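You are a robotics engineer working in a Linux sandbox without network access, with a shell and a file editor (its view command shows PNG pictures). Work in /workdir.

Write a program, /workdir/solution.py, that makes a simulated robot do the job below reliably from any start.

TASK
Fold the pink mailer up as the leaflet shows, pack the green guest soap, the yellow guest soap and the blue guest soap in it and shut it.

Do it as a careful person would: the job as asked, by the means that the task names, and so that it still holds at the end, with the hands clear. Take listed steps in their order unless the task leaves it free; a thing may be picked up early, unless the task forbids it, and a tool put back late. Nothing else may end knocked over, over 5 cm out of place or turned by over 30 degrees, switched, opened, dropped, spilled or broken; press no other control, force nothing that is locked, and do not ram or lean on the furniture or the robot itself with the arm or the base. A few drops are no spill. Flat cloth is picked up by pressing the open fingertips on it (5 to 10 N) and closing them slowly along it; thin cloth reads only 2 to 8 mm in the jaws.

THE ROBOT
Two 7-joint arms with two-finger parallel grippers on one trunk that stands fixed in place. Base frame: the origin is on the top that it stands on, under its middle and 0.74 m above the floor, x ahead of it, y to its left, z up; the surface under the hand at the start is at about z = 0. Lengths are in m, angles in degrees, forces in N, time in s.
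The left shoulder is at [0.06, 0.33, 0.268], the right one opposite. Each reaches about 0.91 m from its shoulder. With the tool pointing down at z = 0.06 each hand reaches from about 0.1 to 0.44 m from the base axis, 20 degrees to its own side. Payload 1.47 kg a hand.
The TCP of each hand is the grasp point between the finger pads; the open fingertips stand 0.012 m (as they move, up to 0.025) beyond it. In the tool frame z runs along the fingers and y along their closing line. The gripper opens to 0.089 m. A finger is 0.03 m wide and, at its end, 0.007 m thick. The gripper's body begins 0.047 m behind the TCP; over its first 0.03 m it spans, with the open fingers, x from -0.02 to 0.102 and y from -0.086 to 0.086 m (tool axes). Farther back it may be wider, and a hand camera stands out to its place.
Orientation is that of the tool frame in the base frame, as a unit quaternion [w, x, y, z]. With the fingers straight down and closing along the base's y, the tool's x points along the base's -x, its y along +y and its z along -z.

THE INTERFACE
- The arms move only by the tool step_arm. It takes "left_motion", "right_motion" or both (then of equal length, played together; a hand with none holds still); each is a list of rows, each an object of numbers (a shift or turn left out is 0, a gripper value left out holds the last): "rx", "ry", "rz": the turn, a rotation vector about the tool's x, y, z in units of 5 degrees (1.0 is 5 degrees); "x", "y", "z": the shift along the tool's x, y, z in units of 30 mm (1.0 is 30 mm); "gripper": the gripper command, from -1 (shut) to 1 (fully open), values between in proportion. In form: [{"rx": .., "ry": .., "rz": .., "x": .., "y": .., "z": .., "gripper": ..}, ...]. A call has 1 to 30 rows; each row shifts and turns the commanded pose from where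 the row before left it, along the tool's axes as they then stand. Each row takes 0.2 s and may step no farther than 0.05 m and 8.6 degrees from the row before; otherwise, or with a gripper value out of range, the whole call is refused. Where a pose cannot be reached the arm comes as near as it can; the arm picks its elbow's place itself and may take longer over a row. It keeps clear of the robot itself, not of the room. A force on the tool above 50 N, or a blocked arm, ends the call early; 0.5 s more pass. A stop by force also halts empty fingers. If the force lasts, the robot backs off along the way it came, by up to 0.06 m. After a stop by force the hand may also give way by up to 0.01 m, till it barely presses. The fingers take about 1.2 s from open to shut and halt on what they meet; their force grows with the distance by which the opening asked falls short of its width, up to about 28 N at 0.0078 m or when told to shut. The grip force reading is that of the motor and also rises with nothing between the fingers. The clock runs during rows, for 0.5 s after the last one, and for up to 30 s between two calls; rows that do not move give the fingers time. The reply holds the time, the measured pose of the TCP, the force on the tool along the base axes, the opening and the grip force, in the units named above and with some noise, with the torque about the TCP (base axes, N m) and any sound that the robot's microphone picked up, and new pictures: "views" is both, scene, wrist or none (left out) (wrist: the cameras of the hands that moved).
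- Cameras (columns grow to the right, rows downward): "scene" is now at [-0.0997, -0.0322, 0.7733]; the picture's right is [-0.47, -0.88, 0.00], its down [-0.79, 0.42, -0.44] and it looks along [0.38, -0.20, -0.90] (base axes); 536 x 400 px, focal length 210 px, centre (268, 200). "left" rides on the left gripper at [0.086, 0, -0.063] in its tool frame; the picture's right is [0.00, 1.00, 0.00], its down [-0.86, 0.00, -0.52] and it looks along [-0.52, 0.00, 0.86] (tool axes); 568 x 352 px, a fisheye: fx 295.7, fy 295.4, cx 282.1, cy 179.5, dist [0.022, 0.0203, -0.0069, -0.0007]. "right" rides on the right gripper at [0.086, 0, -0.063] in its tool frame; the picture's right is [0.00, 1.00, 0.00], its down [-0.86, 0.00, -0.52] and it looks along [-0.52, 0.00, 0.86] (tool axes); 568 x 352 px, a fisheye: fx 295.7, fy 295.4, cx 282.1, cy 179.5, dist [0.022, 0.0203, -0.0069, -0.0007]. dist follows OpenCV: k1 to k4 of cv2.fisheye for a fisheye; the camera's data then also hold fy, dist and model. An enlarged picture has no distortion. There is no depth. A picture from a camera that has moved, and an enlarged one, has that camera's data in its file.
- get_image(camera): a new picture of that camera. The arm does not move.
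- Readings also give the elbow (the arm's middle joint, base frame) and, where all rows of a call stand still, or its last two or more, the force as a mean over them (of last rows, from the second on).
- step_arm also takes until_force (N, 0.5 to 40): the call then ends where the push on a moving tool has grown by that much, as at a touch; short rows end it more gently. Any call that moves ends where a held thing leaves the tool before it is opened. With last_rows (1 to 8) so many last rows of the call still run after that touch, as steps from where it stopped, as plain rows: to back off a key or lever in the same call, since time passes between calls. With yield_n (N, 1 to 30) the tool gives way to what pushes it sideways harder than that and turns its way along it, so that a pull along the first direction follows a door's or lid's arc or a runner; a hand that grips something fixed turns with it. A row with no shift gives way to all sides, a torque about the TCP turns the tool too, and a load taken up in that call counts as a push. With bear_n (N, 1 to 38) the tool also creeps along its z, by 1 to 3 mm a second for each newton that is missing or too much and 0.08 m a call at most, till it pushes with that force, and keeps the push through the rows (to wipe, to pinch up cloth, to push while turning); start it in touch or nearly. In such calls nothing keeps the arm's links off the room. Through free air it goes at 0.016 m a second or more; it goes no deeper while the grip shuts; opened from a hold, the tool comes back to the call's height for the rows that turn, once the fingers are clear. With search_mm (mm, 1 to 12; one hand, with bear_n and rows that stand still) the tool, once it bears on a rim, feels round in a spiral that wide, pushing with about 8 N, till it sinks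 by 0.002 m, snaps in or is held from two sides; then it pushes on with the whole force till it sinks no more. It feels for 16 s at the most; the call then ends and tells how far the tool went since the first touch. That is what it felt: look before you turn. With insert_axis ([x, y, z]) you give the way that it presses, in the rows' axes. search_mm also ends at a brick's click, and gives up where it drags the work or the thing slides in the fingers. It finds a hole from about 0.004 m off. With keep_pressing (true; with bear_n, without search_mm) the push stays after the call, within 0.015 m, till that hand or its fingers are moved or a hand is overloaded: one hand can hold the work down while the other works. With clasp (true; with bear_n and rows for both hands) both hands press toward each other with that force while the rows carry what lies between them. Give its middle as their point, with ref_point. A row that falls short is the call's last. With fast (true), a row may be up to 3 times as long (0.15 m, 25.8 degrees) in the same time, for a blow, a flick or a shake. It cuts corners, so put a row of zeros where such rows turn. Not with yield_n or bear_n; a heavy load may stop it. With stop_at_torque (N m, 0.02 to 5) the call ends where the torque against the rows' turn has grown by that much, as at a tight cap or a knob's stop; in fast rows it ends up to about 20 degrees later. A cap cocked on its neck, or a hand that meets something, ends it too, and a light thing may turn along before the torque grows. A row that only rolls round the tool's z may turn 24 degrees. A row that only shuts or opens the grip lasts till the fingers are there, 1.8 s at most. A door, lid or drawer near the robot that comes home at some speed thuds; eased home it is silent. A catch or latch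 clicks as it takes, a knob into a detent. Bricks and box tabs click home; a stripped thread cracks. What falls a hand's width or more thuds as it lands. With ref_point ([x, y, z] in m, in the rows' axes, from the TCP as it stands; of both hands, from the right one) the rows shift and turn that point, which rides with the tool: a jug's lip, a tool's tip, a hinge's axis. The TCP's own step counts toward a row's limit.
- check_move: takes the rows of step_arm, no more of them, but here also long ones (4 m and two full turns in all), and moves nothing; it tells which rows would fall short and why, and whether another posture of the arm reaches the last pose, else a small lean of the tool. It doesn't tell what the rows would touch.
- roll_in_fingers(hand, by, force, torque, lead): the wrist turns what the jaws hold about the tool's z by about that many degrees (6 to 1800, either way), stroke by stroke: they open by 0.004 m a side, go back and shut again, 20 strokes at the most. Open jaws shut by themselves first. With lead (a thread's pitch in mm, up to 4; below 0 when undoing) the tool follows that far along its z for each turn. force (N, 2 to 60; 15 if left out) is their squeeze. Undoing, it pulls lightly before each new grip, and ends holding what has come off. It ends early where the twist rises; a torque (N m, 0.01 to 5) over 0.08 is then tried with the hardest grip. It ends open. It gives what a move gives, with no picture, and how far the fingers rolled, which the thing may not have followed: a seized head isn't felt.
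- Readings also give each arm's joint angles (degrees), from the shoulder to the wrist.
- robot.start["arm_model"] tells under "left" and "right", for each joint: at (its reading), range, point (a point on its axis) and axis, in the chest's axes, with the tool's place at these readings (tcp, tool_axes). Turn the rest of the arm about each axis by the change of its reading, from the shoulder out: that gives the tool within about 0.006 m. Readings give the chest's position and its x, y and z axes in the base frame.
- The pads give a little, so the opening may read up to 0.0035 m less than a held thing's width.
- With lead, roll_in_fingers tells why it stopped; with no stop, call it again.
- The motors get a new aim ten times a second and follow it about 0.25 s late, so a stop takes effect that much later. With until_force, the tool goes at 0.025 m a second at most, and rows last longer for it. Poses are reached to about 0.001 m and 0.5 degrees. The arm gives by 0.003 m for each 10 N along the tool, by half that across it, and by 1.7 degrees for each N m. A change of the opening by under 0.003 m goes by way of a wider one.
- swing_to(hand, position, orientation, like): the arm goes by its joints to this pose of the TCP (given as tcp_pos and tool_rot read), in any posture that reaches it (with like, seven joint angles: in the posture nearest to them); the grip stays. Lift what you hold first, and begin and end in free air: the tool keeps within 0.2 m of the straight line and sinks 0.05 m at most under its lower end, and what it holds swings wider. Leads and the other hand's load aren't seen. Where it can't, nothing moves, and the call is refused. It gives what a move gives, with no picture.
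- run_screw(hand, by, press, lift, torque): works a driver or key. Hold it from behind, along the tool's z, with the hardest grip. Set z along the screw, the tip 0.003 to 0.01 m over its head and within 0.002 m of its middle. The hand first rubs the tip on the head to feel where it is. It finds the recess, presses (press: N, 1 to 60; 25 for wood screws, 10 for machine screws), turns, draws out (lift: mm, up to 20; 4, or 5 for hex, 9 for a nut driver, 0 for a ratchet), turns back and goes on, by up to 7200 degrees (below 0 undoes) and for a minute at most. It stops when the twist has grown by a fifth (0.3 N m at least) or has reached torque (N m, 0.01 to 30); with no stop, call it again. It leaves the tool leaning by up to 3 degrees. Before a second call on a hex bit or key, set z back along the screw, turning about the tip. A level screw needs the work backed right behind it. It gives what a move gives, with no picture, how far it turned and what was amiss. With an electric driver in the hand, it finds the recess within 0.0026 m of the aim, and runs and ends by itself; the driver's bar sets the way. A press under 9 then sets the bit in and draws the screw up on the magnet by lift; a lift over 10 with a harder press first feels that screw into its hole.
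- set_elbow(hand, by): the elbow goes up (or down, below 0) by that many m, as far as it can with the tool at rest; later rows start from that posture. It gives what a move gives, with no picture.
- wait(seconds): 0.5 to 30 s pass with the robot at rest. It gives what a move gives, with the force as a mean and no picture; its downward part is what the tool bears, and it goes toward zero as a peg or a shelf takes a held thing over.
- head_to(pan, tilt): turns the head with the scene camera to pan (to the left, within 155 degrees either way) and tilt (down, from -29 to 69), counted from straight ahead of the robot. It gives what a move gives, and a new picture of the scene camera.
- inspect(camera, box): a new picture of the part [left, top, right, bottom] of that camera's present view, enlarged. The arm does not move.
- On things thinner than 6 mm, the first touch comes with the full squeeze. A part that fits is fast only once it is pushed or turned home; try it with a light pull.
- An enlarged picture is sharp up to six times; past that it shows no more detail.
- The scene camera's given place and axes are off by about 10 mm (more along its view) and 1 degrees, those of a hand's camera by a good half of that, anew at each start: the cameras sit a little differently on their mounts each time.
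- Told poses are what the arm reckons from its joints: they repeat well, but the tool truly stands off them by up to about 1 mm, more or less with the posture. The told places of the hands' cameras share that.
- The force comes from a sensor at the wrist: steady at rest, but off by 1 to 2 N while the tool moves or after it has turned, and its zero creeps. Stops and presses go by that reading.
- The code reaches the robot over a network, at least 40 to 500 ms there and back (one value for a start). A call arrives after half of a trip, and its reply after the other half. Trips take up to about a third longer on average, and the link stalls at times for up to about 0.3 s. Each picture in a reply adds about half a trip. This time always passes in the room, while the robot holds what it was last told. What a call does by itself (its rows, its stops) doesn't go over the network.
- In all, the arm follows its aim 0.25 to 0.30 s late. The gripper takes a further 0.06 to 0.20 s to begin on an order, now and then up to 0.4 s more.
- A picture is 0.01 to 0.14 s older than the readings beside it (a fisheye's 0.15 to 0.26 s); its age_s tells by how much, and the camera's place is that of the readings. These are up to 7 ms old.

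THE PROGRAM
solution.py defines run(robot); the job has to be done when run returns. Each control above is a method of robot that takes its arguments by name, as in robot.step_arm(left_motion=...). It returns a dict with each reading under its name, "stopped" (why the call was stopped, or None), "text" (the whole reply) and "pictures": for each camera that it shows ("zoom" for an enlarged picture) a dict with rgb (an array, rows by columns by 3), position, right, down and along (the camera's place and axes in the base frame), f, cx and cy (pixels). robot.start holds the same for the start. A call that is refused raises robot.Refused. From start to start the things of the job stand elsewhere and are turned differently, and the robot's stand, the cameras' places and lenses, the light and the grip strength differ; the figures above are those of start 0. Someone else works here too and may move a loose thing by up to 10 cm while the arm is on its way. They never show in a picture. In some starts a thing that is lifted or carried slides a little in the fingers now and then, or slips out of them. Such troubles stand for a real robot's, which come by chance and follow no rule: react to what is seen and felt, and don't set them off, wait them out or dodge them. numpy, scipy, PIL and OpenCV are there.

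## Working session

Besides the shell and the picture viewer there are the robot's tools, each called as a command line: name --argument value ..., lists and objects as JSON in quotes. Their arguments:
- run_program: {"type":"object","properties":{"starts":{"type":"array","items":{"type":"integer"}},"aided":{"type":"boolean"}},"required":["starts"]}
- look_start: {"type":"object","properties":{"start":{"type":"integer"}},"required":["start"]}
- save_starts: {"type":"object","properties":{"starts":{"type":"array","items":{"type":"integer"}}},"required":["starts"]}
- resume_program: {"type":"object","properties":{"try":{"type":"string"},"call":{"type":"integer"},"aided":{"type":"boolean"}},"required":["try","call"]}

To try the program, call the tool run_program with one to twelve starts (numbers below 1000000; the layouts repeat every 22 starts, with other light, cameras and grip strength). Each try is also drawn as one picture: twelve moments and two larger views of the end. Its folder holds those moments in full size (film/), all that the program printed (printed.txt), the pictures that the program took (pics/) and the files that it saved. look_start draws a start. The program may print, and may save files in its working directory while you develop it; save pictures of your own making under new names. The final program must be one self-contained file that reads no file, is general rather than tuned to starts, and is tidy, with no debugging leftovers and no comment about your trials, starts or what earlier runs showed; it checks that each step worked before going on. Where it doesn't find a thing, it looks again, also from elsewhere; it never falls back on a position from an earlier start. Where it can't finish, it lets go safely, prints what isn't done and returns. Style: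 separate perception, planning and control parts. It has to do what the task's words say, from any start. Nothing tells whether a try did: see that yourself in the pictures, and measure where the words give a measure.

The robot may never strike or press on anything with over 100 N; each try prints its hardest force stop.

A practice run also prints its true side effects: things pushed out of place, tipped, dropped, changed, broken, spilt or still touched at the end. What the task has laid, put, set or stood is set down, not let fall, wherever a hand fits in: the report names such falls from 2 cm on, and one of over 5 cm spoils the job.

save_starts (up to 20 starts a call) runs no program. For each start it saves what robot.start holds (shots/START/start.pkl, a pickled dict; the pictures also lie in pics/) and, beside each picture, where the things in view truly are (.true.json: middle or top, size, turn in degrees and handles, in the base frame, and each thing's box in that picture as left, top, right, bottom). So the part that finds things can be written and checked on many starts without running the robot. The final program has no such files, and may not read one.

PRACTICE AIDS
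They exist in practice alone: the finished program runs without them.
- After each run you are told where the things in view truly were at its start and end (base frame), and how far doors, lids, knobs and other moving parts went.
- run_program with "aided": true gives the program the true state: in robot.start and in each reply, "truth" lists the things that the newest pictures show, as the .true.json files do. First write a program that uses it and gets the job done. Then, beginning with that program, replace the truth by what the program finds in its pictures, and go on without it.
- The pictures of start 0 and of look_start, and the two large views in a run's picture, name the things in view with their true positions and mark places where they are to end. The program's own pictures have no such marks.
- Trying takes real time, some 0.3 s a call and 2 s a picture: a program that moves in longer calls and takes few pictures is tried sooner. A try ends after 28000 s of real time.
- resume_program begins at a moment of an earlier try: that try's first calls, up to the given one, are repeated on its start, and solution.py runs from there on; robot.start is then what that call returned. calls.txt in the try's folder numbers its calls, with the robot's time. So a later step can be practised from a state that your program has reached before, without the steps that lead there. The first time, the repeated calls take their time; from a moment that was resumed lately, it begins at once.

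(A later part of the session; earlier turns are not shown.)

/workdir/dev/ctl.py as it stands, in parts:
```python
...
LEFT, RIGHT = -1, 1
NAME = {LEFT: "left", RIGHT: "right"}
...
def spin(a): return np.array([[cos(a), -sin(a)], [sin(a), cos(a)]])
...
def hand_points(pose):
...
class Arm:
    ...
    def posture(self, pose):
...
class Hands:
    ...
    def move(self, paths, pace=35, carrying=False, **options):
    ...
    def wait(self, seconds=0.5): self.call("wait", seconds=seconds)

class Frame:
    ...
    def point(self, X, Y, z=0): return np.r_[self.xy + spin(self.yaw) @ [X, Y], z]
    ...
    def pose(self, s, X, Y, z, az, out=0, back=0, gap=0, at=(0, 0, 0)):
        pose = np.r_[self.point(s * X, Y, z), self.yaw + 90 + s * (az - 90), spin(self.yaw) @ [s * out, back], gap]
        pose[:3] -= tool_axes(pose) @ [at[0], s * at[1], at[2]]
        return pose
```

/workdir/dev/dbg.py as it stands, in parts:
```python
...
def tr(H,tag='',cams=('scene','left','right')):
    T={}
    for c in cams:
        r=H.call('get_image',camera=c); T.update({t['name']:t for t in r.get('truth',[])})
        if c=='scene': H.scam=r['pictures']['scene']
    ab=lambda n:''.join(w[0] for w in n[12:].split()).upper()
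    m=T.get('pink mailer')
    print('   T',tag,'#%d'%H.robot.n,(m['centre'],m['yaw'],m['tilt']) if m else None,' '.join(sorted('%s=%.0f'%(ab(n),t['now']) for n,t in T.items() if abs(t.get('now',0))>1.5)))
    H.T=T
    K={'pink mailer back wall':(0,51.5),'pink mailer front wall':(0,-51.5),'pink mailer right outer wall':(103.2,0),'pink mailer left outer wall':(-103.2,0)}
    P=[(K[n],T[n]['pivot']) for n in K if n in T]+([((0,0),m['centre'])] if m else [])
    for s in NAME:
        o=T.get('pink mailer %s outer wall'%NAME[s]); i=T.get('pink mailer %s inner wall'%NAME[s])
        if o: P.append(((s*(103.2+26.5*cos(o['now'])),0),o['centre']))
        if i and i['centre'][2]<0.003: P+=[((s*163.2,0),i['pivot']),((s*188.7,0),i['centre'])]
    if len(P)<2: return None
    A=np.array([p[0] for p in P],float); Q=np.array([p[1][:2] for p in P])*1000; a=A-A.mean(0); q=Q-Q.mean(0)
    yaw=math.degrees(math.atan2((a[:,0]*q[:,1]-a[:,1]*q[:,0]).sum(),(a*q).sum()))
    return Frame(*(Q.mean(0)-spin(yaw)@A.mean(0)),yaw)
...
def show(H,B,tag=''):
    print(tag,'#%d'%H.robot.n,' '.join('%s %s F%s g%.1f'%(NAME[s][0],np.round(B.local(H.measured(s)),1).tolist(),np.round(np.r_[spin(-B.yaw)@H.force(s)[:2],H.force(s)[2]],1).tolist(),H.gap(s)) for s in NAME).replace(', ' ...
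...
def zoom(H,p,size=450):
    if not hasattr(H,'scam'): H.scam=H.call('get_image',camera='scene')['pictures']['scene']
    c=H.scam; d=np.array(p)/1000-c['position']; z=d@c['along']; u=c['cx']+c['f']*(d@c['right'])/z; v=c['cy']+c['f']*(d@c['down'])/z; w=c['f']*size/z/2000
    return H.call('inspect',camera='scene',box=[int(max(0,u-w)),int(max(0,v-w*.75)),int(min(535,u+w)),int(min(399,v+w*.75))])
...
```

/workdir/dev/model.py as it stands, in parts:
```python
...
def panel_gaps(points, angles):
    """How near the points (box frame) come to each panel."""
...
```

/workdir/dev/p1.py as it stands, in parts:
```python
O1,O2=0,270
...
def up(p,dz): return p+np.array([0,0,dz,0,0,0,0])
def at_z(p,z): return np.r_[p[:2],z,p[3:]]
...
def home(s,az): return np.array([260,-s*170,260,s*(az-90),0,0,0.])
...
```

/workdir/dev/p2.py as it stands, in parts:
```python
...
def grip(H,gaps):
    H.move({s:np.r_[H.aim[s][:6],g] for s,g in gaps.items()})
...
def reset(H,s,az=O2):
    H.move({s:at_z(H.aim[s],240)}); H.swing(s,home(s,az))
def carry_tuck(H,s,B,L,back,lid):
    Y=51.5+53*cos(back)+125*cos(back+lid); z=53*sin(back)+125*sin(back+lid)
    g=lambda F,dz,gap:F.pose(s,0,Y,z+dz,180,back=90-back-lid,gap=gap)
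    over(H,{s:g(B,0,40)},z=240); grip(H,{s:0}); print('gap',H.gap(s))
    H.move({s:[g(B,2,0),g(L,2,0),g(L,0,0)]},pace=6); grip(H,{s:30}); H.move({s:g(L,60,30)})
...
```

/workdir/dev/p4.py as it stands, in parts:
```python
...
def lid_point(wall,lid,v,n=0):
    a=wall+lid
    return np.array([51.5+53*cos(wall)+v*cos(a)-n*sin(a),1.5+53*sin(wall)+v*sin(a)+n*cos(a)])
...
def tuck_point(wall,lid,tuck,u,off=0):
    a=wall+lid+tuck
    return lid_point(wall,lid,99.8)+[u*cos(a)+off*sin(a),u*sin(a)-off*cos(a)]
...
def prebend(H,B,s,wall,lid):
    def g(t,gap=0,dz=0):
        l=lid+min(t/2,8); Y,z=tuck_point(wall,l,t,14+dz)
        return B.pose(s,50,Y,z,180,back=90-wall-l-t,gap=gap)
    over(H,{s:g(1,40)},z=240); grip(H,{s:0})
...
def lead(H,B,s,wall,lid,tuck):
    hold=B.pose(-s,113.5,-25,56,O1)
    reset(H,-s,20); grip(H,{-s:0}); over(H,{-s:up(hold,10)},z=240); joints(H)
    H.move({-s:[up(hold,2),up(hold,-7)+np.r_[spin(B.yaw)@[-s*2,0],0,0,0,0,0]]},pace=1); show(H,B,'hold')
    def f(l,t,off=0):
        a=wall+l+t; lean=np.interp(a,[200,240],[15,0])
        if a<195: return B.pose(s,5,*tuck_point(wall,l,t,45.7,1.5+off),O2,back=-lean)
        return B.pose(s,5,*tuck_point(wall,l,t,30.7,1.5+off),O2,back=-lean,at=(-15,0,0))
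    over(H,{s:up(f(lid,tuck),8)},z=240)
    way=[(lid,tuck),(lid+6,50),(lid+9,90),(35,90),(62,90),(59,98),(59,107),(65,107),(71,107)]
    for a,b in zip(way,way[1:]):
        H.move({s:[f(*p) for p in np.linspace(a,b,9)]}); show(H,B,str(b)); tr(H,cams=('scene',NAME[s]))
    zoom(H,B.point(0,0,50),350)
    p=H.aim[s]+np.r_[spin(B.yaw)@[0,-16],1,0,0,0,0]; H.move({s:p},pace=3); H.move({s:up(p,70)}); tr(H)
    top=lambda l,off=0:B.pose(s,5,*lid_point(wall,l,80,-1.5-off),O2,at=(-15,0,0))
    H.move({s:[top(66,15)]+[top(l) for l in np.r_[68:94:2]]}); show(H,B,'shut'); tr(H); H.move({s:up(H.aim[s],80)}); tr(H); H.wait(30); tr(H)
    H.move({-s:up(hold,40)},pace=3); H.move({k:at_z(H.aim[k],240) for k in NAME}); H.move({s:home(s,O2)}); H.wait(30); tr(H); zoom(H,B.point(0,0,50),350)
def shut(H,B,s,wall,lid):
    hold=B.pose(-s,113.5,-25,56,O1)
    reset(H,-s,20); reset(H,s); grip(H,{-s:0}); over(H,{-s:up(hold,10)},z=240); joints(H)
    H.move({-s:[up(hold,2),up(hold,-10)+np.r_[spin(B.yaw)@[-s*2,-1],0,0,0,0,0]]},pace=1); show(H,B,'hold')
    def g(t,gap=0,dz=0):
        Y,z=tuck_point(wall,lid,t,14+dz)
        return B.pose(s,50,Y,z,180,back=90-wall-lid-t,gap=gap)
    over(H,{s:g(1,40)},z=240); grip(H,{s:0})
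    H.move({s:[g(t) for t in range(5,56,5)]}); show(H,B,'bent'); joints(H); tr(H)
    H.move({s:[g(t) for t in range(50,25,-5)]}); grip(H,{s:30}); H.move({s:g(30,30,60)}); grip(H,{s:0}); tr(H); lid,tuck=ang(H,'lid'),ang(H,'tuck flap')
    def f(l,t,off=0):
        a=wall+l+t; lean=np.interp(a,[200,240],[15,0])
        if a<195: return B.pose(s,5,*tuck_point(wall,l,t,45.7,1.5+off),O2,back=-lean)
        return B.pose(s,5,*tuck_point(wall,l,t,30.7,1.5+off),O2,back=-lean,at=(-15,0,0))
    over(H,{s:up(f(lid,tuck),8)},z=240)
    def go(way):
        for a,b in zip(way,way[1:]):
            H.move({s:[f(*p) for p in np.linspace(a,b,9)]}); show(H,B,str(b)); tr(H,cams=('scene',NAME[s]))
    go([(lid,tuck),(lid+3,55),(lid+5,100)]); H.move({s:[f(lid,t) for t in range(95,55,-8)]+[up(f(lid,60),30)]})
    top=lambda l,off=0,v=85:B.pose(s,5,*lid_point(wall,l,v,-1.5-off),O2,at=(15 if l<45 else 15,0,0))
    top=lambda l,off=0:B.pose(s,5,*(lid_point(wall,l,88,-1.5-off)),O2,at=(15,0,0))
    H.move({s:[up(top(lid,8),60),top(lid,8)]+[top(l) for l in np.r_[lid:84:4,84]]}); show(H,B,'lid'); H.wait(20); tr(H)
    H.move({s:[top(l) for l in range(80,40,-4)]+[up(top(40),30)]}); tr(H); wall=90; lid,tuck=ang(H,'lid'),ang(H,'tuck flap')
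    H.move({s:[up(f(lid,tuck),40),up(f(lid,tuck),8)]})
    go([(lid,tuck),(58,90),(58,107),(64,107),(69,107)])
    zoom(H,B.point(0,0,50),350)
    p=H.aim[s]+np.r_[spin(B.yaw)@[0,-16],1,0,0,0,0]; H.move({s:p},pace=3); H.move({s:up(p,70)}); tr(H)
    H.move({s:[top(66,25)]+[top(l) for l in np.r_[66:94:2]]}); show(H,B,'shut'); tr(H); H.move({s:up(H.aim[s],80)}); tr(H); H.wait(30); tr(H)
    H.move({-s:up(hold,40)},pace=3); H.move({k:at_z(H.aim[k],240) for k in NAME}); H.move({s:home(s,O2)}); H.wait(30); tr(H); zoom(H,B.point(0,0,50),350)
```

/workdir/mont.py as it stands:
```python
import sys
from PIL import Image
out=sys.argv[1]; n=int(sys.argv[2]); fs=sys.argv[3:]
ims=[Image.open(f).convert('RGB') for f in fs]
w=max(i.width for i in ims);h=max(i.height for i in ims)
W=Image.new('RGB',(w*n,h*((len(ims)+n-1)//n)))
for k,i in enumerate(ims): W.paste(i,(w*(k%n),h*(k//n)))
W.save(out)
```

resume_program --try "056_start16" --call 526 --aided true

```text
start 16: the program ran to its end; ended at 1149 s after 80 calls; force stops 0; side effects: none; picture: runs/058_start16/film.png
truly, at the start (base frame, m): pink mailer middle [0.143, -0.045, 0.002], turned -88.0 degrees; green guest soap middle [0.342, 0.171, 0.01], turned -135.0 degrees; pink mailer inside top [0.147, -0.045, 0.003], turned -88.0 degrees; yellow guest soap middle [0.182, 0.256, 0.01], turned 6.0 degrees; blue guest soap middle [0.217, -0.326, 0.01], turned 120.0 degrees; mailer leaflet middle [0.503, -0.093, 0.133], turned -92.0 degrees; coffee soap bar middle [0.378, 0.33, 0.029], turned -92.0 degrees; pink mailer right lid wing middle [0.303, -0.15, 0.002], turned to 0.0 degrees (shut 90.0, open 0.0); pink mailer left lid wing middle [0.294, 0.072, 0.002], turned to 0.0 degrees (shut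 90.0, open 0.0); pink mailer right back ear middle [0.225, -0.164, 0.002], turned to 0.0 degrees (shut 90.0, open 0.0); pink mailer tuck flap middle [0.371, -0.036, 0.002], turned to -0.0 degrees (shut 90.0, open 0.0); pink mailer lid middle [0.298, -0.039, 0.002], turned to -0.0 degrees (shut 90.0, open 0.0); pink mailer back wall middle [0.222, -0.042, 0.002], turned to -0.0 degrees (shut 90.0, open 0.0); pink mailer left back ear middle [0.215, 0.08, 0.002], turned to 0.0 degrees (shut 90.0, open 0.0); pink mailer right outer wall middle [0.149, -0.175, 0.002], turned to -0.0 degrees (shut 90.0, open 0.0); pink mailer right wall top middle [0.15, -0.205, 0.002], turned to 0.0 degrees (shut 90.0, open 0.0)
truly, at the end (base frame, m): pink mailer middle [0.242, 0.062, 0.002], turned -88.0 degrees; green guest soap middle [0.25, 0.119, 0.013], turned 2.0 degrees; yellow guest soap middle [0.252, 0.062, 0.013], turned -178.0 degrees; blue guest soap middle [0.253, 0.003, 0.013], turned 3.0 degrees; pink mailer tuck flap middle [0.194, 0.061, 0.128], turned to -6.4 degrees (shut 90.0, open 0.0); pink mailer right lid wing middle [0.242, -0.028, 0.069], turned to 94.5 degrees (shut 90.0, open 0.0); pink mailer right wall top middle [0.245, -0.038, 0.054], turned to 92.6 degrees (shut 90.0, open 0.0); pink mailer lid middle [0.252, 0.062, 0.084], turned to 52.9 degrees (shut 90.0, open 0.0); pink mailer left lid wing middle [0.238, 0.151, 0.069], turned to 98.3 degrees (shut 90.0, open 0.0); pink mailer left wall top middle [0.239, 0.162, 0.055], turned to 85.3 degrees (shut 90.0, open 0.0); pink mailer right outer wall middle [0.245, -0.041, 0.028], turned to 89.5 degrees (shut 90.0, open 0.0); pink mailer right inner wall middle [0.245, -0.034, 0.029], turned to 86.6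 degrees (shut 90.0, open 0.0); pink mailer left inner wall middle [0.239, 0.158, 0.029], turned to 93.9 degrees (shut 90.0, open 0.0); pink mailer left outer wall middle [0.239, 0.166, 0.028], turned to 89.5 degrees (shut 90.0, open 0.0); pink mailer front wall middle [0.191, 0.061, 0.028], turned to 90.2 degrees (shut 90.0, open 0.0); pink mailer back wall middle [0.293, 0.064, 0.028], turned to 91.4 degrees (shut 90.0, open 0.0)
truly, parts that move: pink mailer right lid wing turns from 90 (shut) to 0 (open) degrees: 0 at the start, 0 to 94.7 on the way, 94.5 at the end; pink mailer left lid wing turns from 90 (shut) to 0 (open) degrees: 0 at the start, 0 to 98.5 on the way, 98.3 at the end; pink mailer right back ear turns from 90 (shut) to 0 (open) degrees: 0 at the start, 0 to 0 on the way, 0 at the end; pink mailer tuck flap turns from 90 (shut) to 0 (open) degrees: -0 at the start, -15.2 to 96.2 on the way, -6.4 at the end; pink mailer lid turns from 90 (shut) to 0 (open) degrees: -0 at the start, -0 to 87.9 on the way, 52.9 at the end; pink mailer back wall turns from 90 (shut) to 0 (open) degrees: -0 at the start, -0 to 91.5 on the way, 91.4 at the end; pink mailer left back ear turns from 90 (shut) to 0 (open) degrees: 0 at the start, 0 to 89.4 on the way, 89.4 at the end; pink mailer right outer wall turns from 90 (shut) to 0 (open) degrees: -0 at the start, -0 to 90.5 on the way, 89.5 at the end
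   T  #3 ([0.244, 0.061, 0.002], -90.0, 0) BW=88 L=6 LLW=98 RLW=95
   J [40, -45, -1, 145, -1, 80, -140] [38, -16, 24, 158, 11, 38, 142]
hold #10 l [-109.3,16.6,259.8] F[0.3,0.1,-0.7] g0.0 r [113.1,-25.4,54.7] F[3.1,-2.6,19.1] g0.0
bent #13 l [-49.2,33.6,161.2] F[-1.8,-2.1,1.4] g3.3 r [112.3,-24.0,54.8] F[1.2,0.2,17.2] g0.0
   J [71, -39, 14, 173, -64, 57, 36] [38, -14, 24, 159, 11, 34, 142]
   T  #16 ([0.246, 0.062, 0.002], -91.0, 0) BW=87 FW=90 L=9 LLW=98 RLW=95 TF=52
   T  #23 ([0.245, 0.062, 0.002], -90.0, 0) BW=87 FW=90 L=7 LLW=98 RLW=95 TF=25
(10.4, 55) #25 l [-4.5,-2.4,177.8] F[-1.9,-2.3,5.8] g0.0 r [111.8,-23.8,54.8] F[0.3,0.5,16.4] g0.0
   T  #27 ([0.245, 0.062, 0.002], -90.0, 0) BW=87 FW=90 L=11 LLW=98 RLW=95 TF=49
(12.4, 100) #28 l [-4.1,-9.3,141.3] F[-1.0,-2.1,2.8] g0.0 r [111.8,-23.7,54.8] F[0.5,0.9,16.4] g0.0
   T  #30 ([0.245, 0.062, 0.002], -90.0, 0) BW=86 FW=90 L=11 LLW=98 RLW=95 TF=96
lid #32 l [-4.4,-18.6,70.0] F[0.9,-0.6,1.4] g0.0 r [112.1,-24.6,54.7] F[0.6,-1.2,17.4] g0.0
   T  #36 ([0.242, 0.062, 0.002], -88.0, 0) BW=92 FW=90 L=79 LLW=98 RLW=95 TF=-15
   T  #40 ([0.242, 0.062, 0.002], -88.0, 0) BW=91 FW=90 L=47 RLW=95 TF=-15
(58, 90) #42 l [-5.1,-65.5,83.3] F[0.2,0.6,0.5] g0.0 r [111.8,-24.0,54.9] F[0.5,0.4,16.4] g0.0
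   T  #44 ([0.242, 0.062, 0.002], -88.0, 0) BW=91 FW=90 L=76 RLW=95
(58, 107) #45 l [-5.2,-57.8,79.9] F[0.4,0.0,0.3] g0.0 r [111.8,-24.0,54.9] F[0.6,0.8,16.4] g0.0
   T  #47 ([0.242, 0.062, 0.002], -88.0, 0) BW=91 FW=90 L=77 RLW=95
(64, 107) #48 l [-4.8,-59.8,69.7] F[1.2,0.2,0.8] g0.0 r [111.8,-23.9,54.9] F[0.6,0.8,16.3] g0.0
   T  #50 None BW=91 FW=90 L=82 RLW=95
(69, 107) #51 l [-4.5,-60.5,61.4] F[0.8,0.4,0.5] g0.0 r [111.8,-23.9,54.9] F[0.3,0.5,15.9] g0.0
   T  #53 None BW=91 FW=90 L=86 RLW=95
   T  #59 ([0.242, 0.062, 0.002], -88.0, 0) BW=91 FW=90 L=57 LLW=98 RLW=95 TF=-2
shut #60 l [-4.6,-21.7,56.2] F[-0.8,-1.0,6.1] g0.0 r [111.8,-23.8,54.9] F[0.1,0.4,16.3] g0.0
   T  #63 ([0.242, 0.062, 0.002], -88.0, 0) BW=91 FW=90 L=88 LLW=98 RLW=95 TF=-6
   T  #67 ([0.242, 0.062, 0.002], -88.0, 0) BW=91 FW=90 L=53 LLW=98 RLW=95 TF=-6
   T  #71 ([0.242, 0.063, 0.002], -88.0, 0) BW=91 FW=90 L=53 LLW=98 RLW=94 TF=-6
   T  #78 ([0.242, 0.062, 0.002], -88.0, 0) BW=91 FW=90 L=53 LLW=98 RLW=94 TF=-6
```

```bash
cd /workdir && cat > /tmp/t.py <<'EOF'
for f in 'ctl dbg model off p1 p2 p3 p4'.split(): exec(open('/workdir/dev/%s.py'%f).read())
B=Frame(244,61,-90)
A={'front':90,'back':90,'lid':8}
for k in NAME: A.update({(n,k):90 for n in ('front ear','back ear','outer','top','inner','wing')})
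for Y,az,back in ((-25,0,0),(-30,25,0),(-30,25,-6),(-30,40,-6),(-30,30,-10)):
  p=B.pose(RIGHT,114,Y,55,az,back=back); P=hand_points(p); L=np.c_[(P[:,:2]-B.xy)@spin(B.yaw),P[:,2]]
  print(Y,az,back,[round(min(min(g['tuck'],g['lid']) for g in [panel_gaps(L[L[:,2]>110],{**A,'lid':l,'tuck':t}) for l in range(5,85,4)])) for t in (25,45,56,70,100)])
EOF
python3 /tmp/t.py
```

```text
-25 0 0 [0, 0, 0, 0, 0]
-30 25 0 [0, 0, 0, 0, 0]
-30 25 -6 [0, 0, 0, 0, 0]
-30 40 -6 [0, 0, 0, 0, 0]
-30 30 -10 [0, 0, 0, 0, 0]
```

```bash
cd /workdir && cat > /tmp/t.py <<'EOF'
for f in 'ctl dbg model off p1 p2 p3 p4'.split(): exec(open('/workdir/dev/%s.py'%f).read())
B=Frame(244,61,-90)
A={'front':90,'back':90,'lid':8}
for k in NAME: A.update({(n,k):90 for n in ('front ear','back ear','outer','top','inner','wing')})
for Y,az,out,back in ((-25,0,8,0),(-30,25,8,0),(-30,25,8,-8),(-30,10,8,-10),(-30,25,12,-8),(-30,40,10,-6),(-30,20,6,-12)):
  p=B.pose(RIGHT,114,Y,54,az,out,back); P=hand_points(p); L=np.c_[(P[:,:2]-B.xy)@spin(B.yaw),P[:,2]]
  print(Y,az,out,back,[round(min(min(g['tuck'],g['lid']) for g in [panel_gaps(L[L[:,2]>110],{**A,'lid':l,'tuck':t}) for l in range(5,85,4)])) for t in (25,45,56,70,100)],ARM[RIGHT].posture(p)[0].round())
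EOF
python3 /tmp/t.py
```

```text
-25 0 8 0 [0, 0, 0, 3, 9] [ 59. -17.  -0. 165.   9.  26. 140.]
-30 25 8 0 [0, 0, 0, 0, 0] [ 60. -18.  -0. 165.   9.  26. 116.]
-30 25 8 -8 [0, 0, 0, 0, 0] [ 61. -20.   0. 169.  -9.  20. 135.]
-30 10 8 -10 [2, 2, 2, 2, 2] [ 61. -20.   0. 170. -15.  19. 155.]
-30 25 12 -8 [2, 2, 2, 2, 2] [ 61. -21.   0. 172.  -4.  15. 130.]
-30 40 10 -6 [0, 0, 0, 0, 0] [ 61. -20.   0. 170.  -1.  19. 112.]
-30 20 6 -12 [0, 0, 0, 0, 0] [ 63. -19.   0. 168. -22.  21. 153.]
```

```bash
cd /workdir && python3 - <<'EOF'
s=open('dev/p4.py').read()
i=s.index('def shut(')
t=s[i:].replace("hold=B.pose(-s,113.5,-25,56,O1)","hold=B.pose(-s,104.7,-20,56,O1,20,at=(-7,0,0))").replace("B.pose(s,50,Y,z,180","B.pose(s,10,Y,z,180").replace("reset(H,-s,20); reset(H,s); grip(H,{-s:0})","reset(H,-s,20); grip(H,{-s:0})").replace("[-s*2,-1]","[-s*1.5,-1]")
open('dev/p4.py','w').write(s[:i]+t)
EOF
dev/mk.sh dev/ctl.py dev/dbg.py dev/p1.py dev/p2.py dev/p3.py dev/p4.py <<'EOF'
def main(H):
    B=tr(H); reset(H,LEFT); carry_tuck(H,LEFT,B,Frame(245,100,-90),88,6); H.move({LEFT:at_z(H.aim[LEFT],250)}); B=tr(H); shut(H,B,LEFT,88,6)
EOF
sed -i "s/if abs(t.get('now',0))>1.5/if abs(t.get('now',0))>1.5 and not any(k in n for k in ('ear','outer','top','inner'))/" solution.py
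```

```text
(no output)
```

resume_program --try "056_start16" --call 526 --aided true

```text
start 16: the program ran to its end; ended at 1161 s after 90 calls; force stops 0; side effects: none; picture: runs/059_start16/film.png
truly, at the start (base frame, m): pink mailer middle [0.143, -0.045, 0.002], turned -88.0 degrees; green guest soap middle [0.342, 0.171, 0.01], turned -135.0 degrees; pink mailer inside top [0.147, -0.045, 0.003], turned -88.0 degrees; yellow guest soap middle [0.182, 0.256, 0.01], turned 6.0 degrees; blue guest soap middle [0.217, -0.326, 0.01], turned 120.0 degrees; mailer leaflet middle [0.503, -0.093, 0.133], turned -92.0 degrees; coffee soap bar middle [0.378, 0.33, 0.029], turned -92.0 degrees; pink mailer right lid wing middle [0.303, -0.15, 0.002], turned to 0.0 degrees (shut 90.0, open 0.0); pink mailer left lid wing middle [0.294, 0.072, 0.002], turned to 0.0 degrees (shut 90.0, open 0.0); pink mailer right back ear middle [0.225, -0.164, 0.002], turned to 0.0 degrees (shut 90.0, open 0.0); pink mailer tuck flap middle [0.371, -0.036, 0.002], turned to -0.0 degrees (shut 90.0, open 0.0); pink mailer lid middle [0.298, -0.039, 0.002], turned to -0.0 degrees (shut 90.0, open 0.0); pink mailer back wall middle [0.222, -0.042, 0.002], turned to -0.0 degrees (shut 90.0, open 0.0); pink mailer left back ear middle [0.215, 0.08, 0.002], turned to 0.0 degrees (shut 90.0, open 0.0); pink mailer right outer wall middle [0.149, -0.175, 0.002], turned to -0.0 degrees (shut 90.0, open 0.0); pink mailer right wall top middle [0.15, -0.205, 0.002], turned to 0.0 degrees (shut 90.0, open 0.0)
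truly, at the end (base frame, m): pink mailer middle [0.253, 0.101, 0.002], turned -93.0 degrees; blue guest soap middle [0.259, 0.041, 0.013], turned -1.0 degrees; pink mailer tuck flap middle [0.199, 0.103, 0.112], turned to 39.1 degrees (shut 90.0, open 0.0); pink mailer right lid wing middle [0.247, 0.01, 0.069], turned to 94.5 degrees (shut 90.0, open 0.0); pink mailer right wall top middle [0.248, 0.001, 0.054], turned to 92.1 degrees (shut 90.0, open 0.0); pink mailer lid middle [0.263, 0.1, 0.084], turned to 52.4 degrees (shut 90.0, open 0.0); pink mailer left lid wing middle [0.255, 0.19, 0.069], turned to 98.3 degrees (shut 90.0, open 0.0); pink mailer left wall top middle [0.257, 0.201, 0.055], turned to 85.2 degrees (shut 90.0, open 0.0); pink mailer right outer wall middle [0.248, -0.003, 0.028], turned to 89.5 degrees (shut 90.0, open 0.0); pink mailer right inner wall middle [0.248, 0.004, 0.029], turned to 87.1 degrees (shut 90.0, open 0.0); pink mailer right front ear middle [0.219, 0.002, 0.026], turned to 90.0 degrees (shut 90.0, open 0.0); pink mailer left inner wall middle [0.257, 0.197, 0.029], turned to 94.0 degrees (shut 90.0, open 0.0); pink mailer left outer wall middle [0.257, 0.204, 0.028], turned to 89.5 degrees (shut 90.0, open 0.0); pink mailer front wall middle [0.202, 0.103, 0.028], turned to 90.8 degrees (shut 90.0, open 0.0); pink mailer back wall middle [0.303, 0.098, 0.028], turned to 91.4 degrees (shut 90.0, open 0.0); coffee soap bar middle [0.378, 0.33, 0.029], turned -92.0 degrees
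truly, parts that move: pink mailer right lid wing turns from 90 (shut) to 0 (open) degrees: 0 at the start, 0 to 94.7 on the way, 94.5 at the end; pink mailer left lid wing turns from 90 (shut) to 0 (open) degrees: 0 at the start, 0 to 98.5 on the way, 98.3 at the end; pink mailer right back ear turns from 90 (shut) to 0 (open) degrees: 0 at the start, 0 to 0 on the way, 0 at the end; pink mailer tuck flap turns from 90 (shut) to 0 (open) degrees: -0 at the start, -0.3 to 95.8 on the way, 39.1 at the end; pink mailer lid turns from 90 (shut) to 0 (open) degrees: -0 at the start, -0 to 86.8 on the way, 52.4 at the end; pink mailer back wall turns from 90 (shut) to 0 (open) degrees: -0 at the start, -0 to 91.5 on the way, 91.4 at the end; pink mailer left back ear turns from 90 (shut) to 0 (open) degrees: 0 at the start, 0 to 89.5 on the way, 89.5 at the end; pink mailer right outer wall turns from 90 (shut) to 0 (open) degrees: -0 at the start, -0 to 90.5 on the way, 89.5 at the end
   T  #3 ([0.244, 0.061, 0.002], -90.0, 0) BW=88 L=6 LLW=98 RLW=95
gap 2.7
   T  #14 ([0.246, 0.099, 0.002], -90.0, 0) BW=88 FW=90 L=7 LLW=98 RLW=95
   J [19, -36, 23, 139, 11, 72, -56] [55, -14, 9, 164, 42, 16, 114]
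hold #19 l [-1.2,43.8,250.0] F[-1.5,-0.4,1.2] g30.0 r [110.6,-20.3,51.4] F[3.1,-1.2,15.9] g0.0
bent #22 l [-9.2,33.7,161.3] F[-3.1,-2.8,1.6] g3.3 r [110.2,-19.3,51.5] F[2.3,0.3,14.8] g0.0
   J [73, -38, 12, 173, -66, 58, 37] [58, -11, 7, 164, 51, 12, 107]
   T  #25 ([0.249, 0.1, 0.002], -91.0, 0) BW=87 FW=90 L=9 LLW=98 RLW=95 TF=52
   T  #32 ([0.248, 0.1, 0.002], -90.0, 0) BW=87 FW=90 L=8 LLW=98 RLW=95 TF=26
(11.0, 55) #35 l [-4.6,-2.8,176.6] F[-1.2,-2.1,5.5] g0.0 r [109.7,-19.4,51.3] F[0.6,1.0,14.1] g0.0
   T  #37 ([0.248, 0.1, 0.002], -90.0, 0) BW=87 FW=90 L=11 LLW=98 RLW=95 TF=51
(13.0, 100) #38 l [-4.7,-9.5,140.3] F[2.0,-2.0,3.2] g0.0 r [109.8,-19.3,51.3] F[0.8,1.1,14.2] g0.0
   T  #40 ([0.248, 0.1, 0.002], -90.0, 0) BW=87 FW=90 L=13 LLW=98 RLW=95 TF=96
lid #42 l [-5.4,-18.1,67.7] F[1.2,1.0,1.5] g0.0 r [109.8,-19.4,51.2] F[0.8,1.1,13.3] g0.0
   T  #46 ([0.248, 0.101, 0.002], -90.0, 0) BW=91 FW=90 L=80 LLW=98 RLW=95 TF=50
   T  #50 ([0.248, 0.101, 0.002], -90.0, 0) BW=91 FW=90 L=49 LLW=98 RLW=95 TF=50
(58, 90) #52 l [-5.5,-65.7,81.4] F[0.9,-3.5,1.7] g0.0 r [109.7,-19.3,51.2] F[1.0,1.2,13.2] g0.0
   T  #54 ([0.248, 0.101, 0.002], -90.0, 0) BW=87 FW=90 L=71 RLW=95 TF=64
(58, 107) #55 l [-5.8,-58.3,77.3] F[0.4,-4.0,1.4] g0.0 r [109.5,-18.5,51.2] F[0.6,2.8,12.8] g0.0
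   T  #57 ([0.252, 0.101, 0.002], -92.0, 0) BW=84 FW=90 L=75 RLW=95 TF=67
(64, 107) #58 l [-5.6,-59.5,67.8] F[0.3,-2.1,1.2] g0.0 r [109.5,-18.4,51.2] F[0.5,3.1,12.9] g0.0
   T  #60 ([0.253, 0.101, 0.002], -92.0, 0) BW=84 FW=90 L=81 RLW=95 TF=66
(69, 107) #61 l [-5.8,-60.6,59.9] F[0.7,-3.6,3.2] g0.0 r [109.5,-18.4,51.2] F[0.5,2.9,13.2] g0.0
   T  #63 ([0.253, 0.101, 0.002], -92.0, 0) BW=84 FW=90 L=85 RLW=95 TF=63
   T  #69 ([0.253, 0.101, 0.002], -93.0, 0) BW=86 FW=90 L=51 LLW=98 RLW=95 TF=50
shut #70 l [-4.6,-20.3,58.0] F[-6.2,-2.2,18.4] g0.0 r [109.7,-18.6,51.2] F[1.0,2.6,13.0] g0.0
   T  #73 ([0.253, 0.101, 0.002], -93.0, 0) BW=91 FW=91 L=87 LLW=98 RLW=95 TF=29
   T  #77 ([0.253, 0.101, 0.002], -93.0, 0) BW=91 FW=91 L=52 LLW=98 RLW=95 TF=39
   T  #81 ([0.253, 0.101, 0.002], -93.0, 0) BW=91 FW=91 L=52 RLW=94 TF=39
   T  #88 ([0.253, 0.101, 0.002], -93.0, 0) BW=91 FW=91 L=52 RLW=94 TF=39
```

```bash
cd /workdir && python3 - <<'EOF'
s=open('dev/p4.py').read()
i=s.index('def shut(')
t=s[i:].replace("104.7,-20,56","104.7,-3,56").replace("B.pose(s,10,Y,z,180","B.pose(s,-15,Y,z,180").replace("B.pose(s,5,","B.pose(s,-25,").replace("up(hold,-10)","up(hold,-13.5)").replace("[-s*1.5,-1]","[-s*2,-1.5]")
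t=t.replace("np.r_[lid:84:4,84]","np.r_[lid:72:4,72]").replace("H.wait(20); ","").replace("range(80,40,-4)]+[up(top(40),30)]","range(68,25,-4)]+[up(top(25),30)]").replace("(58,90),(58,107),(64,107),(69,107)","(57,70),(57,90),(58,109),(64,109),(69,107)")
open('dev/p4.py','w').write(s[:i]+t)
EOF
dev/mk.sh dev/ctl.py dev/dbg.py dev/p1.py dev/p2.py dev/p3.py dev/p4.py <<'EOF'
def main(H):
    B=tr(H); reset(H,LEFT); carry_tuck(H,LEFT,B,Frame(245,130,-90),88,6); H.move({LEFT:at_z(H.aim[LEFT],250)}); B=tr(H); shut(H,B,LEFT,88,6)
EOF
sed -i "s/if abs(t.get('now',0))>1.5/if abs(t.get('now',0))>1.5 and not any(k in n for k in ('ear','outer','top','inner'))/" solution.py
```

```text
(no output)
```

resume_program --try "056_start16" --call 526 --aided true

```text
start 16: the program ran to its end; ended at 1143 s after 91 calls; force stops 0; side effects: none; picture: runs/060_start16/film.png
truly, at the start (base frame, m): pink mailer middle [0.143, -0.045, 0.002], turned -88.0 degrees; green guest soap middle [0.342, 0.171, 0.01], turned -135.0 degrees; pink mailer inside top [0.147, -0.045, 0.003], turned -88.0 degrees; yellow guest soap middle [0.182, 0.256, 0.01], turned 6.0 degrees; blue guest soap middle [0.217, -0.326, 0.01], turned 120.0 degrees; mailer leaflet middle [0.503, -0.093, 0.133], turned -92.0 degrees; coffee soap bar middle [0.378, 0.33, 0.029], turned -92.0 degrees; pink mailer right lid wing middle [0.303, -0.15, 0.002], turned to 0.0 degrees (shut 90.0, open 0.0); pink mailer left lid wing middle [0.294, 0.072, 0.002], turned to 0.0 degrees (shut 90.0, open 0.0); pink mailer right back ear middle [0.225, -0.164, 0.002], turned to 0.0 degrees (shut 90.0, open 0.0); pink mailer tuck flap middle [0.371, -0.036, 0.002], turned to -0.0 degrees (shut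 90.0, open 0.0); pink mailer lid middle [0.298, -0.039, 0.002], turned to -0.0 degrees (shut 90.0, open 0.0); pink mailer back wall middle [0.222, -0.042, 0.002], turned to -0.0 degrees (shut 90.0, open 0.0); pink mailer left back ear middle [0.215, 0.08, 0.002], turned to 0.0 degrees (shut 90.0, open 0.0); pink mailer right outer wall middle [0.149, -0.175, 0.002], turned to -0.0 degrees (shut 90.0, open 0.0); pink mailer right wall top middle [0.15, -0.205, 0.002], turned to 0.0 degrees (shut 90.0, open 0.0)
truly, at the end (base frame, m): pink mailer middle [0.248, 0.133, 0.002], turned -90.0 degrees; green guest soap middle [0.258, 0.19, 0.013], turned 0.0 degrees; pink mailer inside top [0.252, 0.133, 0.003], turned -90.0 degrees; yellow guest soap middle [0.258, 0.133, 0.013], turned -180.0 degrees; blue guest soap middle [0.257, 0.074, 0.013], turned 1.0 degrees; pink mailer tuck flap middle [0.252, 0.133, 0.156], turned to 52.9 degrees (shut 90.0, open 0.0); pink mailer right lid wing middle [0.271, 0.043, 0.097], turned to 94.5 degrees (shut 90.0, open 0.0); pink mailer lid middle [0.289, 0.133, 0.102], turned to 23.8 degrees (shut 90.0, open 0.0); pink mailer left lid wing middle [0.271, 0.223, 0.097], turned to 98.3 degrees (shut 90.0, open 0.0); pink mailer right wall top middle [0.248, 0.033, 0.054], turned to 92.1 degrees (shut 90.0, open 0.0); pink mailer right outer wall middle [0.248, 0.03, 0.028], turned to 89.5 degrees (shut 90.0, open 0.0); pink mailer right inner wall middle [0.248, 0.037, 0.029], turned to 87.1 degrees (shut 90.0, open 0.0); pink mailer right front ear middle [0.219, 0.033, 0.027], turned to 89.5 degrees (shut 90.0, open 0.0); pink mailer left wall top middle [0.248, 0.234, 0.055], turned to 85.2 degrees (shut 90.0, open 0.0); pink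 mailer left inner wall middle [0.248, 0.23, 0.029], turned to 93.9 degrees (shut 90.0, open 0.0); pink mailer back wall middle [0.302, 0.133, 0.028], turned to 84.3 degrees (shut 90.0, open 0.0)
truly, parts that move: pink mailer right lid wing turns from 90 (shut) to 0 (open) degrees: 0 at the start, 0 to 94.7 on the way, 94.5 at the end; pink mailer left lid wing turns from 90 (shut) to 0 (open) degrees: 0 at the start, 0 to 98.5 on the way, 98.3 at the end; pink mailer right back ear turns from 90 (shut) to 0 (open) degrees: 0 at the start, 0 to 90.8 on the way, 89.6 at the end; pink mailer tuck flap turns from 90 (shut) to 0 (open) degrees: -0 at the start, -0.1 to 114 on the way, 52.9 at the end; pink mailer lid turns from 90 (shut) to 0 (open) degrees: -0 at the start, -0 to 67.1 on the way, 23.8 at the end; pink mailer back wall turns from 90 (shut) to 0 (open) degrees: -0 at the start, -0 to 91.5 on the way, 84.3 at the end; pink mailer left back ear turns from 90 (shut) to 0 (open) degrees: 0 at the start, 0 to 89.4 on the way, 89.4 at the end; pink mailer right outer wall turns from 90 (shut) to 0 (open) degrees: -0 at the start, -0 to 90.5 on the way, 89.5 at the end
  T  #14 ([0.246, 0.131, 0.002], -90.0, 0) BW=88 FW=90 L=6 LLW=98 RLW=95
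   J [18, -40, 19, 143, 10, 73, -59] [50, -7, 12, 157, 42, 16, 113]
hold #19 l [0.7,44.0,250.4] F[-1.4,0.0,0.9] g30.0 r [110.1,-3.0,51.4] F[6.9,-3.3,23.6] g0.0
bent #22 l [14.6,33.9,161.5] F[-5.1,-2.5,1.2] g3.3 r [109.6,-2.3,51.3] F[4.6,-1.2,21.8] g0.0
   J [73, -39, 12, 174, -64, 59, 36] [52, -4, 12, 157, 50, 13, 106]
   T  #25 ([0.247, 0.132, 0.002], -90.0, 0) BW=88 FW=90 L=8 LLW=98 RLW=95 TF=52
   T  #32 ([0.247, 0.132, 0.002], -90.0, 0) BW=88 FW=90 L=7 LLW=98 RLW=95 TF=26
(10.1, 55) #34 l [25.0,-0.8,178.6] F[-1.7,-2.3,5.2] g0.0 r [108.6,-1.7,51.5] F[2.2,-0.2,20.5] g0.0
   T  #36 ([0.247, 0.133, 0.002], -90.0, 0) BW=88 FW=90 L=10 LLW=98 RLW=95 TF=49
(12.1, 100) #37 l [25.2,-8.6,142.0] F[-0.3,-2.0,2.9] g0.0 r [108.6,-1.6,51.5] F[2.0,0.3,20.2] g0.0
   T  #39 ([0.247, 0.133, 0.002], -90.0, 0) BW=87 FW=90 L=10 LLW=98 RLW=95 TF=96
lid #41 l [24.5,-14.2,87.2] F[1.0,0.6,2.0] g0.0 r [108.5,-1.6,51.4] F[2.3,0.2,20.4] g0.0
   T  #44 ([0.247, 0.133, 0.002], -90.0, 0) BW=92 FW=90 L=67 LLW=98 RLW=95 TF=50
   T  #48 ([0.247, 0.133, 0.002], -90.0, 0) BW=91 FW=90 L=36 RLW=95 TF=50
(57, 70) #50 l [24.6,-73.2,90.5] F[0.5,-1.0,0.8] g0.0 r [108.4,-1.5,51.4] F[1.4,0.6,19.4] g0.0
   T  #52 ([0.247, 0.133, 0.002], -90.0, 0) BW=91 FW=90 L=56 RLW=95 TF=66
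(57, 90) #53 l [24.8,-66.1,85.3] F[0.9,-3.6,1.8] g0.0 r [108.4,-1.4,51.4] F[1.9,0.6,19.7] g0.0
   T  #55 ([0.247, 0.133, 0.002], -90.0, 0) BW=91 FW=90 L=56 RLW=95 TF=86
(58, 109) #56 l [24.6,-58.7,79.3] F[0.4,-4.6,2.2] g0.0 r [108.4,-1.1,51.5] F[1.6,1.2,19.6] g0.0
   T  #58 ([0.247, 0.133, 0.002], -90.0, 0) BW=90 FW=90 L=58 RLW=95 TF=102
(64, 109) #59 l [24.5,-59.5,69.9] F[0.6,-4.1,3.1] g0.0 r [108.4,-1.0,51.5] F[1.5,1.5,19.3] g0.0
   T  #61 ([0.248, 0.133, 0.002], -90.0, 0) BW=90 FW=90 L=63 RLW=95 TF=103
(69, 107) #62 l [24.9,-61.4,62.2] F[1.1,-2.2,1.7] g0.0 r [108.3,-0.9,51.5] F[1.5,2.1,19.0] g0.0
   T  #64 ([0.248, 0.133, 0.002], -90.0, 0) BW=90 FW=90 L=63 RLW=95 TF=103
   T  #70 ([0.248, 0.133, 0.002], -90.0, 0) BW=90 FW=90 L=35 LLW=98 RLW=95 TF=60
shut #71 l [25.0,-22.3,54.6] F[0.8,-2.6,1.6] g0.0 r [108.4,-0.8,51.4] F[1.9,1.4,19.6] g0.0
   T  #74 ([0.248, 0.133, 0.002], -90.0, 0) BW=84 FW=90 L=24 LLW=98 RLW=95 TF=114
   T  #78 ([0.248, 0.133, 0.002], -90.0, 0) BW=84 FW=90 L=18 LLW=98 RLW=95 TF=53
   T  #82 ([0.248, 0.133, 0.002], -90.0, 0) BW=84 FW=90 L=18 LLW=98 RLW=94 TF=53
   T  #89 ([0.248, 0.133, 0.002], -90.0, 0) BW=84 L=24 LLW=98 RLW=94 TF=53
```

```bash
cd /workdir && dev/mk.sh dev/ctl.py dev/dbg.py dev/p1.py dev/p2.py dev/p3.py dev/p4.py <<'EOF'
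def main(H):
    B=tr(H); s=LEFT; wall=90; H.aim[s][6]=0; H.aim[-s][6]=0; lid,tuck=36,50
    def f(l,t,off=0):
        a=wall+l+t; lean=np.interp(a,[200,240],[15,0])
        if a<195: return B.pose(s,-25,*tuck_point(wall,l,t,45.7,1.5+off),O2,back=-lean)
        return B.pose(s,-25,*tuck_point(wall,l,t,30.7,1.5+off),O2,back=-lean,at=(-15,0,0))
    def go(way):
        for a,b in zip(way,way[1:]):
            H.move({s:[f(*p) for p in np.linspace(a,b,9)]}); show(H,B,str(b)); tr(H,cams=('scene',NAME[s]))
    top=lambda l,off=0:B.pose(s,-25,*(lid_point(wall,l,88,-1.5-off)),O2,at=(15,0,0))
    H.move({s:[up(f(lid,tuck),40),up(f(lid,tuck),8)]})
    go([(lid,tuck),(57,70),(58,115),(65,115),(70,111)])
    p=H.aim[s]+np.r_[spin(B.yaw)@[0,-14],-1,0,0,0,0]; H.move({s:p},pace=3); tr(H); H.move({s:up(p,70)}); tr(H)
    H.move({s:[top(66,25)]+[top(l) for l in np.r_[66:94:2]]}); show(H,B,'shut'); tr(H); H.move({s:up(H.aim[s],80)},pace=5); tr(H); H.wait(30); tr(H)
    H.move({-s:up(H.aim[-s],50)},pace=3); H.move({k:at_z(H.aim[k],240) for k in NAME}); H.move({s:home(s,O2)+np.r_[0,100,0,0,0,0,0]}); H.wait(30); tr(H); zoom(H,B.point(0,0,50),350)
EOF
sed -i "s/if abs(t.get('now',0))>1.5/if abs(t.get('now',0))>1.5 and not any(k in n for k in ('ear','outer','top','inner'))/" solution.py
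```

```text
(no output)
```

resume_program --try "060_start16" --call 574 --aided true

```text
start 16: the program ran to its end; ended at 1145 s after 45 calls; force stops 0; side effects: none; picture: runs/061_start16/film.png
truly, at the start (base frame, m): pink mailer middle [0.143, -0.045, 0.002], turned -88.0 degrees; green guest soap middle [0.342, 0.171, 0.01], turned -135.0 degrees; pink mailer inside top [0.147, -0.045, 0.003], turned -88.0 degrees; yellow guest soap middle [0.182, 0.256, 0.01], turned 6.0 degrees; blue guest soap middle [0.217, -0.326, 0.01], turned 120.0 degrees; mailer leaflet middle [0.503, -0.093, 0.133], turned -92.0 degrees; coffee soap bar middle [0.378, 0.33, 0.029], turned -92.0 degrees; pink mailer right lid wing middle [0.303, -0.15, 0.002], turned to 0.0 degrees (shut 90.0, open 0.0); pink mailer left lid wing middle [0.294, 0.072, 0.002], turned to 0.0 degrees (shut 90.0, open 0.0); pink mailer right back ear middle [0.225, -0.164, 0.002], turned to 0.0 degrees (shut 90.0, open 0.0); pink mailer tuck flap middle [0.371, -0.036, 0.002], turned to -0.0 degrees (shut 90.0, open 0.0); pink mailer lid middle [0.298, -0.039, 0.002], turned to -0.0 degrees (shut 90.0, open 0.0); pink mailer back wall middle [0.222, -0.042, 0.002], turned to -0.0 degrees (shut 90.0, open 0.0); pink mailer left back ear middle [0.215, 0.08, 0.002], turned to 0.0 degrees (shut 90.0, open 0.0); pink mailer right outer wall middle [0.149, -0.175, 0.002], turned to -0.0 degrees (shut 90.0, open 0.0); pink mailer right wall top middle [0.15, -0.205, 0.002], turned to 0.0 degrees (shut 90.0, open 0.0)
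truly, at the end (base frame, m): pink mailer middle [0.248, 0.133, 0.002], turned -90.0 degrees; pink mailer inside top [0.252, 0.133, 0.003], turned -90.0 degrees; pink mailer right wall top middle [0.248, 0.033, 0.054], turned to 92.2 degrees (shut 90.0, open 0.0); pink mailer right lid wing middle [0.252, 0.043, 0.034], turned to 94.5 degrees (shut 90.0, open 0.0); pink mailer right outer wall middle [0.248, 0.03, 0.028], turned to 89.5 degrees (shut 90.0, open 0.0); pink mailer right inner wall middle [0.248, 0.037, 0.029], turned to 87.0 degrees (shut 90.0, open 0.0); pink mailer right front ear middle [0.219, 0.033, 0.027], turned to 89.6 degrees (shut 90.0, open 0.0); pink mailer lid middle [0.252, 0.133, 0.053], turned to 94.6 degrees (shut 90.0, open 0.0); pink mailer left wall top middle [0.248, 0.234, 0.055], turned to 85.3 degrees (shut 90.0, open 0.0); pink mailer left lid wing middle [0.252, 0.223, 0.034], turned to 98.4 degrees (shut 90.0, open 0.0); pink mailer tuck flap middle [0.201, 0.133, 0.028], turned to 84.4 degrees (shut 90.0, open 0.0); pink mailer front wall middle [0.196, 0.133, 0.028], turned to 89.8 degrees (shut 90.0, open 0.0); pink mailer left inner wall middle [0.248, 0.23, 0.029], turned to 93.9 degrees (shut 90.0, open 0.0); pink mailer left outer wall middle [0.248, 0.237, 0.028], turned to 89.5 degrees (shut 90.0, open 0.0); pink mailer back wall middle [0.301, 0.133, 0.028], turned to 87.1 degrees (shut 90.0, open 0.0); coffee soap bar middle [0.378, 0.33, 0.029], turned -92.0 degrees
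truly, parts that move: pink mailer right lid wing turns from 90 (shut) to 0 (open) degrees: 0 at the start, 0 to 94.7 on the way, 94.5 at the end; pink mailer left lid wing turns from 90 (shut) to 0 (open) degrees: 0 at the start, 0 to 98.5 on the way, 98.4 at the end; pink mailer right back ear turns from 90 (shut) to 0 (open) degrees: 0 at the start, 0 to 0 on the way, 0 at the end; pink mailer tuck flap turns from 90 (shut) to 0 (open) degrees: -0 at the start, -0.1 to 105 on the way, 84.4 at the end; pink mailer lid turns from 90 (shut) to 0 (open) degrees: -0 at the start, -0 to 94.7 on the way, 94.6 at the end; pink mailer back wall turns from 90 (shut) to 0 (open) degrees: -0 at the start, -0 to 91.5 on the way, 87.1 at the end; pink mailer left back ear turns from 90 (shut) to 0 (open) degrees: 0 at the start, 0 to 89.4 on the way, 89.4 at the end; pink mailer right outer wall turns from 90 (shut) to 0 (open) degrees: -0 at the start, -0 to 90.5 on the way, 89.5 at the end
   T  #3 ([0.247, 0.133, 0.002], -90.0, 0) BW=91 FW=90 L=36 LLW=98 RLW=95 TF=50
(57, 70) #5 l [25.6,-72.4,90.5] F[1.3,-2.4,1.4] g0.0 r [110.4,-1.6,51.3] F[2.0,0.7,20.0] g0.0
   T  #7 ([0.247, 0.133, 0.002], -90.0, 0) BW=91 FW=90 L=57 RLW=95 TF=67
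(58, 115) #8 l [25.5,-55.0,77.5] F[1.5,-5.0,2.9] g0.0 r [110.3,-1.4,51.3] F[1.7,1.0,19.5] g0.0
   T  #10 ([0.247, 0.133, 0.002], -90.0, 0) BW=86 FW=90 L=63 RLW=95 TF=105
(65, 115) #11 l [25.4,-56.4,66.7] F[0.8,-3.8,1.5] g0.0 r [110.3,-1.3,51.3] F[1.3,1.4,19.4] g0.0
   T  #13 ([0.248, 0.133, 0.002], -90.0, 0) BW=86 FW=90 L=70 RLW=95 TF=105
(70, 111) #14 l [25.1,-59.2,58.6] F[1.6,-3.3,1.5] g0.0 r [110.2,-1.2,51.3] F[1.5,1.8,19.2] g0.0
   T  #16 ([0.248, 0.133, 0.002], -90.0, 0) BW=86 FW=90 L=75 RLW=95 TF=100
   T  #20 ([0.248, 0.133, 0.002], -90.0, 0) BW=86 FW=90 L=75 RLW=95 TF=98
   T  #24 None BW=86 FW=90 L=75 RLW=95 TF=98
shut #25 l [26.0,-21.0,53.6] F[0.7,-0.2,1.8] g0.0 r [110.2,-1.2,51.3] F[1.3,1.8,19.1] g0.0
   T  #28 None BW=87 FW=90 L=95 LLW=98 RLW=95 TF=84
   T  #32 None BW=87 FW=90 L=95 LLW=98 RLW=95 TF=84
   T  #36 None BW=87 FW=90 L=95 RLW=94 TF=84
   T  #43 ([0.248, 0.133, 0.002], -90.0, 0) BW=87 FW=90 L=95 LLW=98 RLW=94 TF=84
```

```bash
cd /workdir
cp runs/061_start16/pics/*zoom.png /tmp/z.png; python3 mont.py /tmp/m.png 2 /tmp/z.png $(ls runs/061_start16/pics/*left.png | tail -1)
```

```text
(no output)
```

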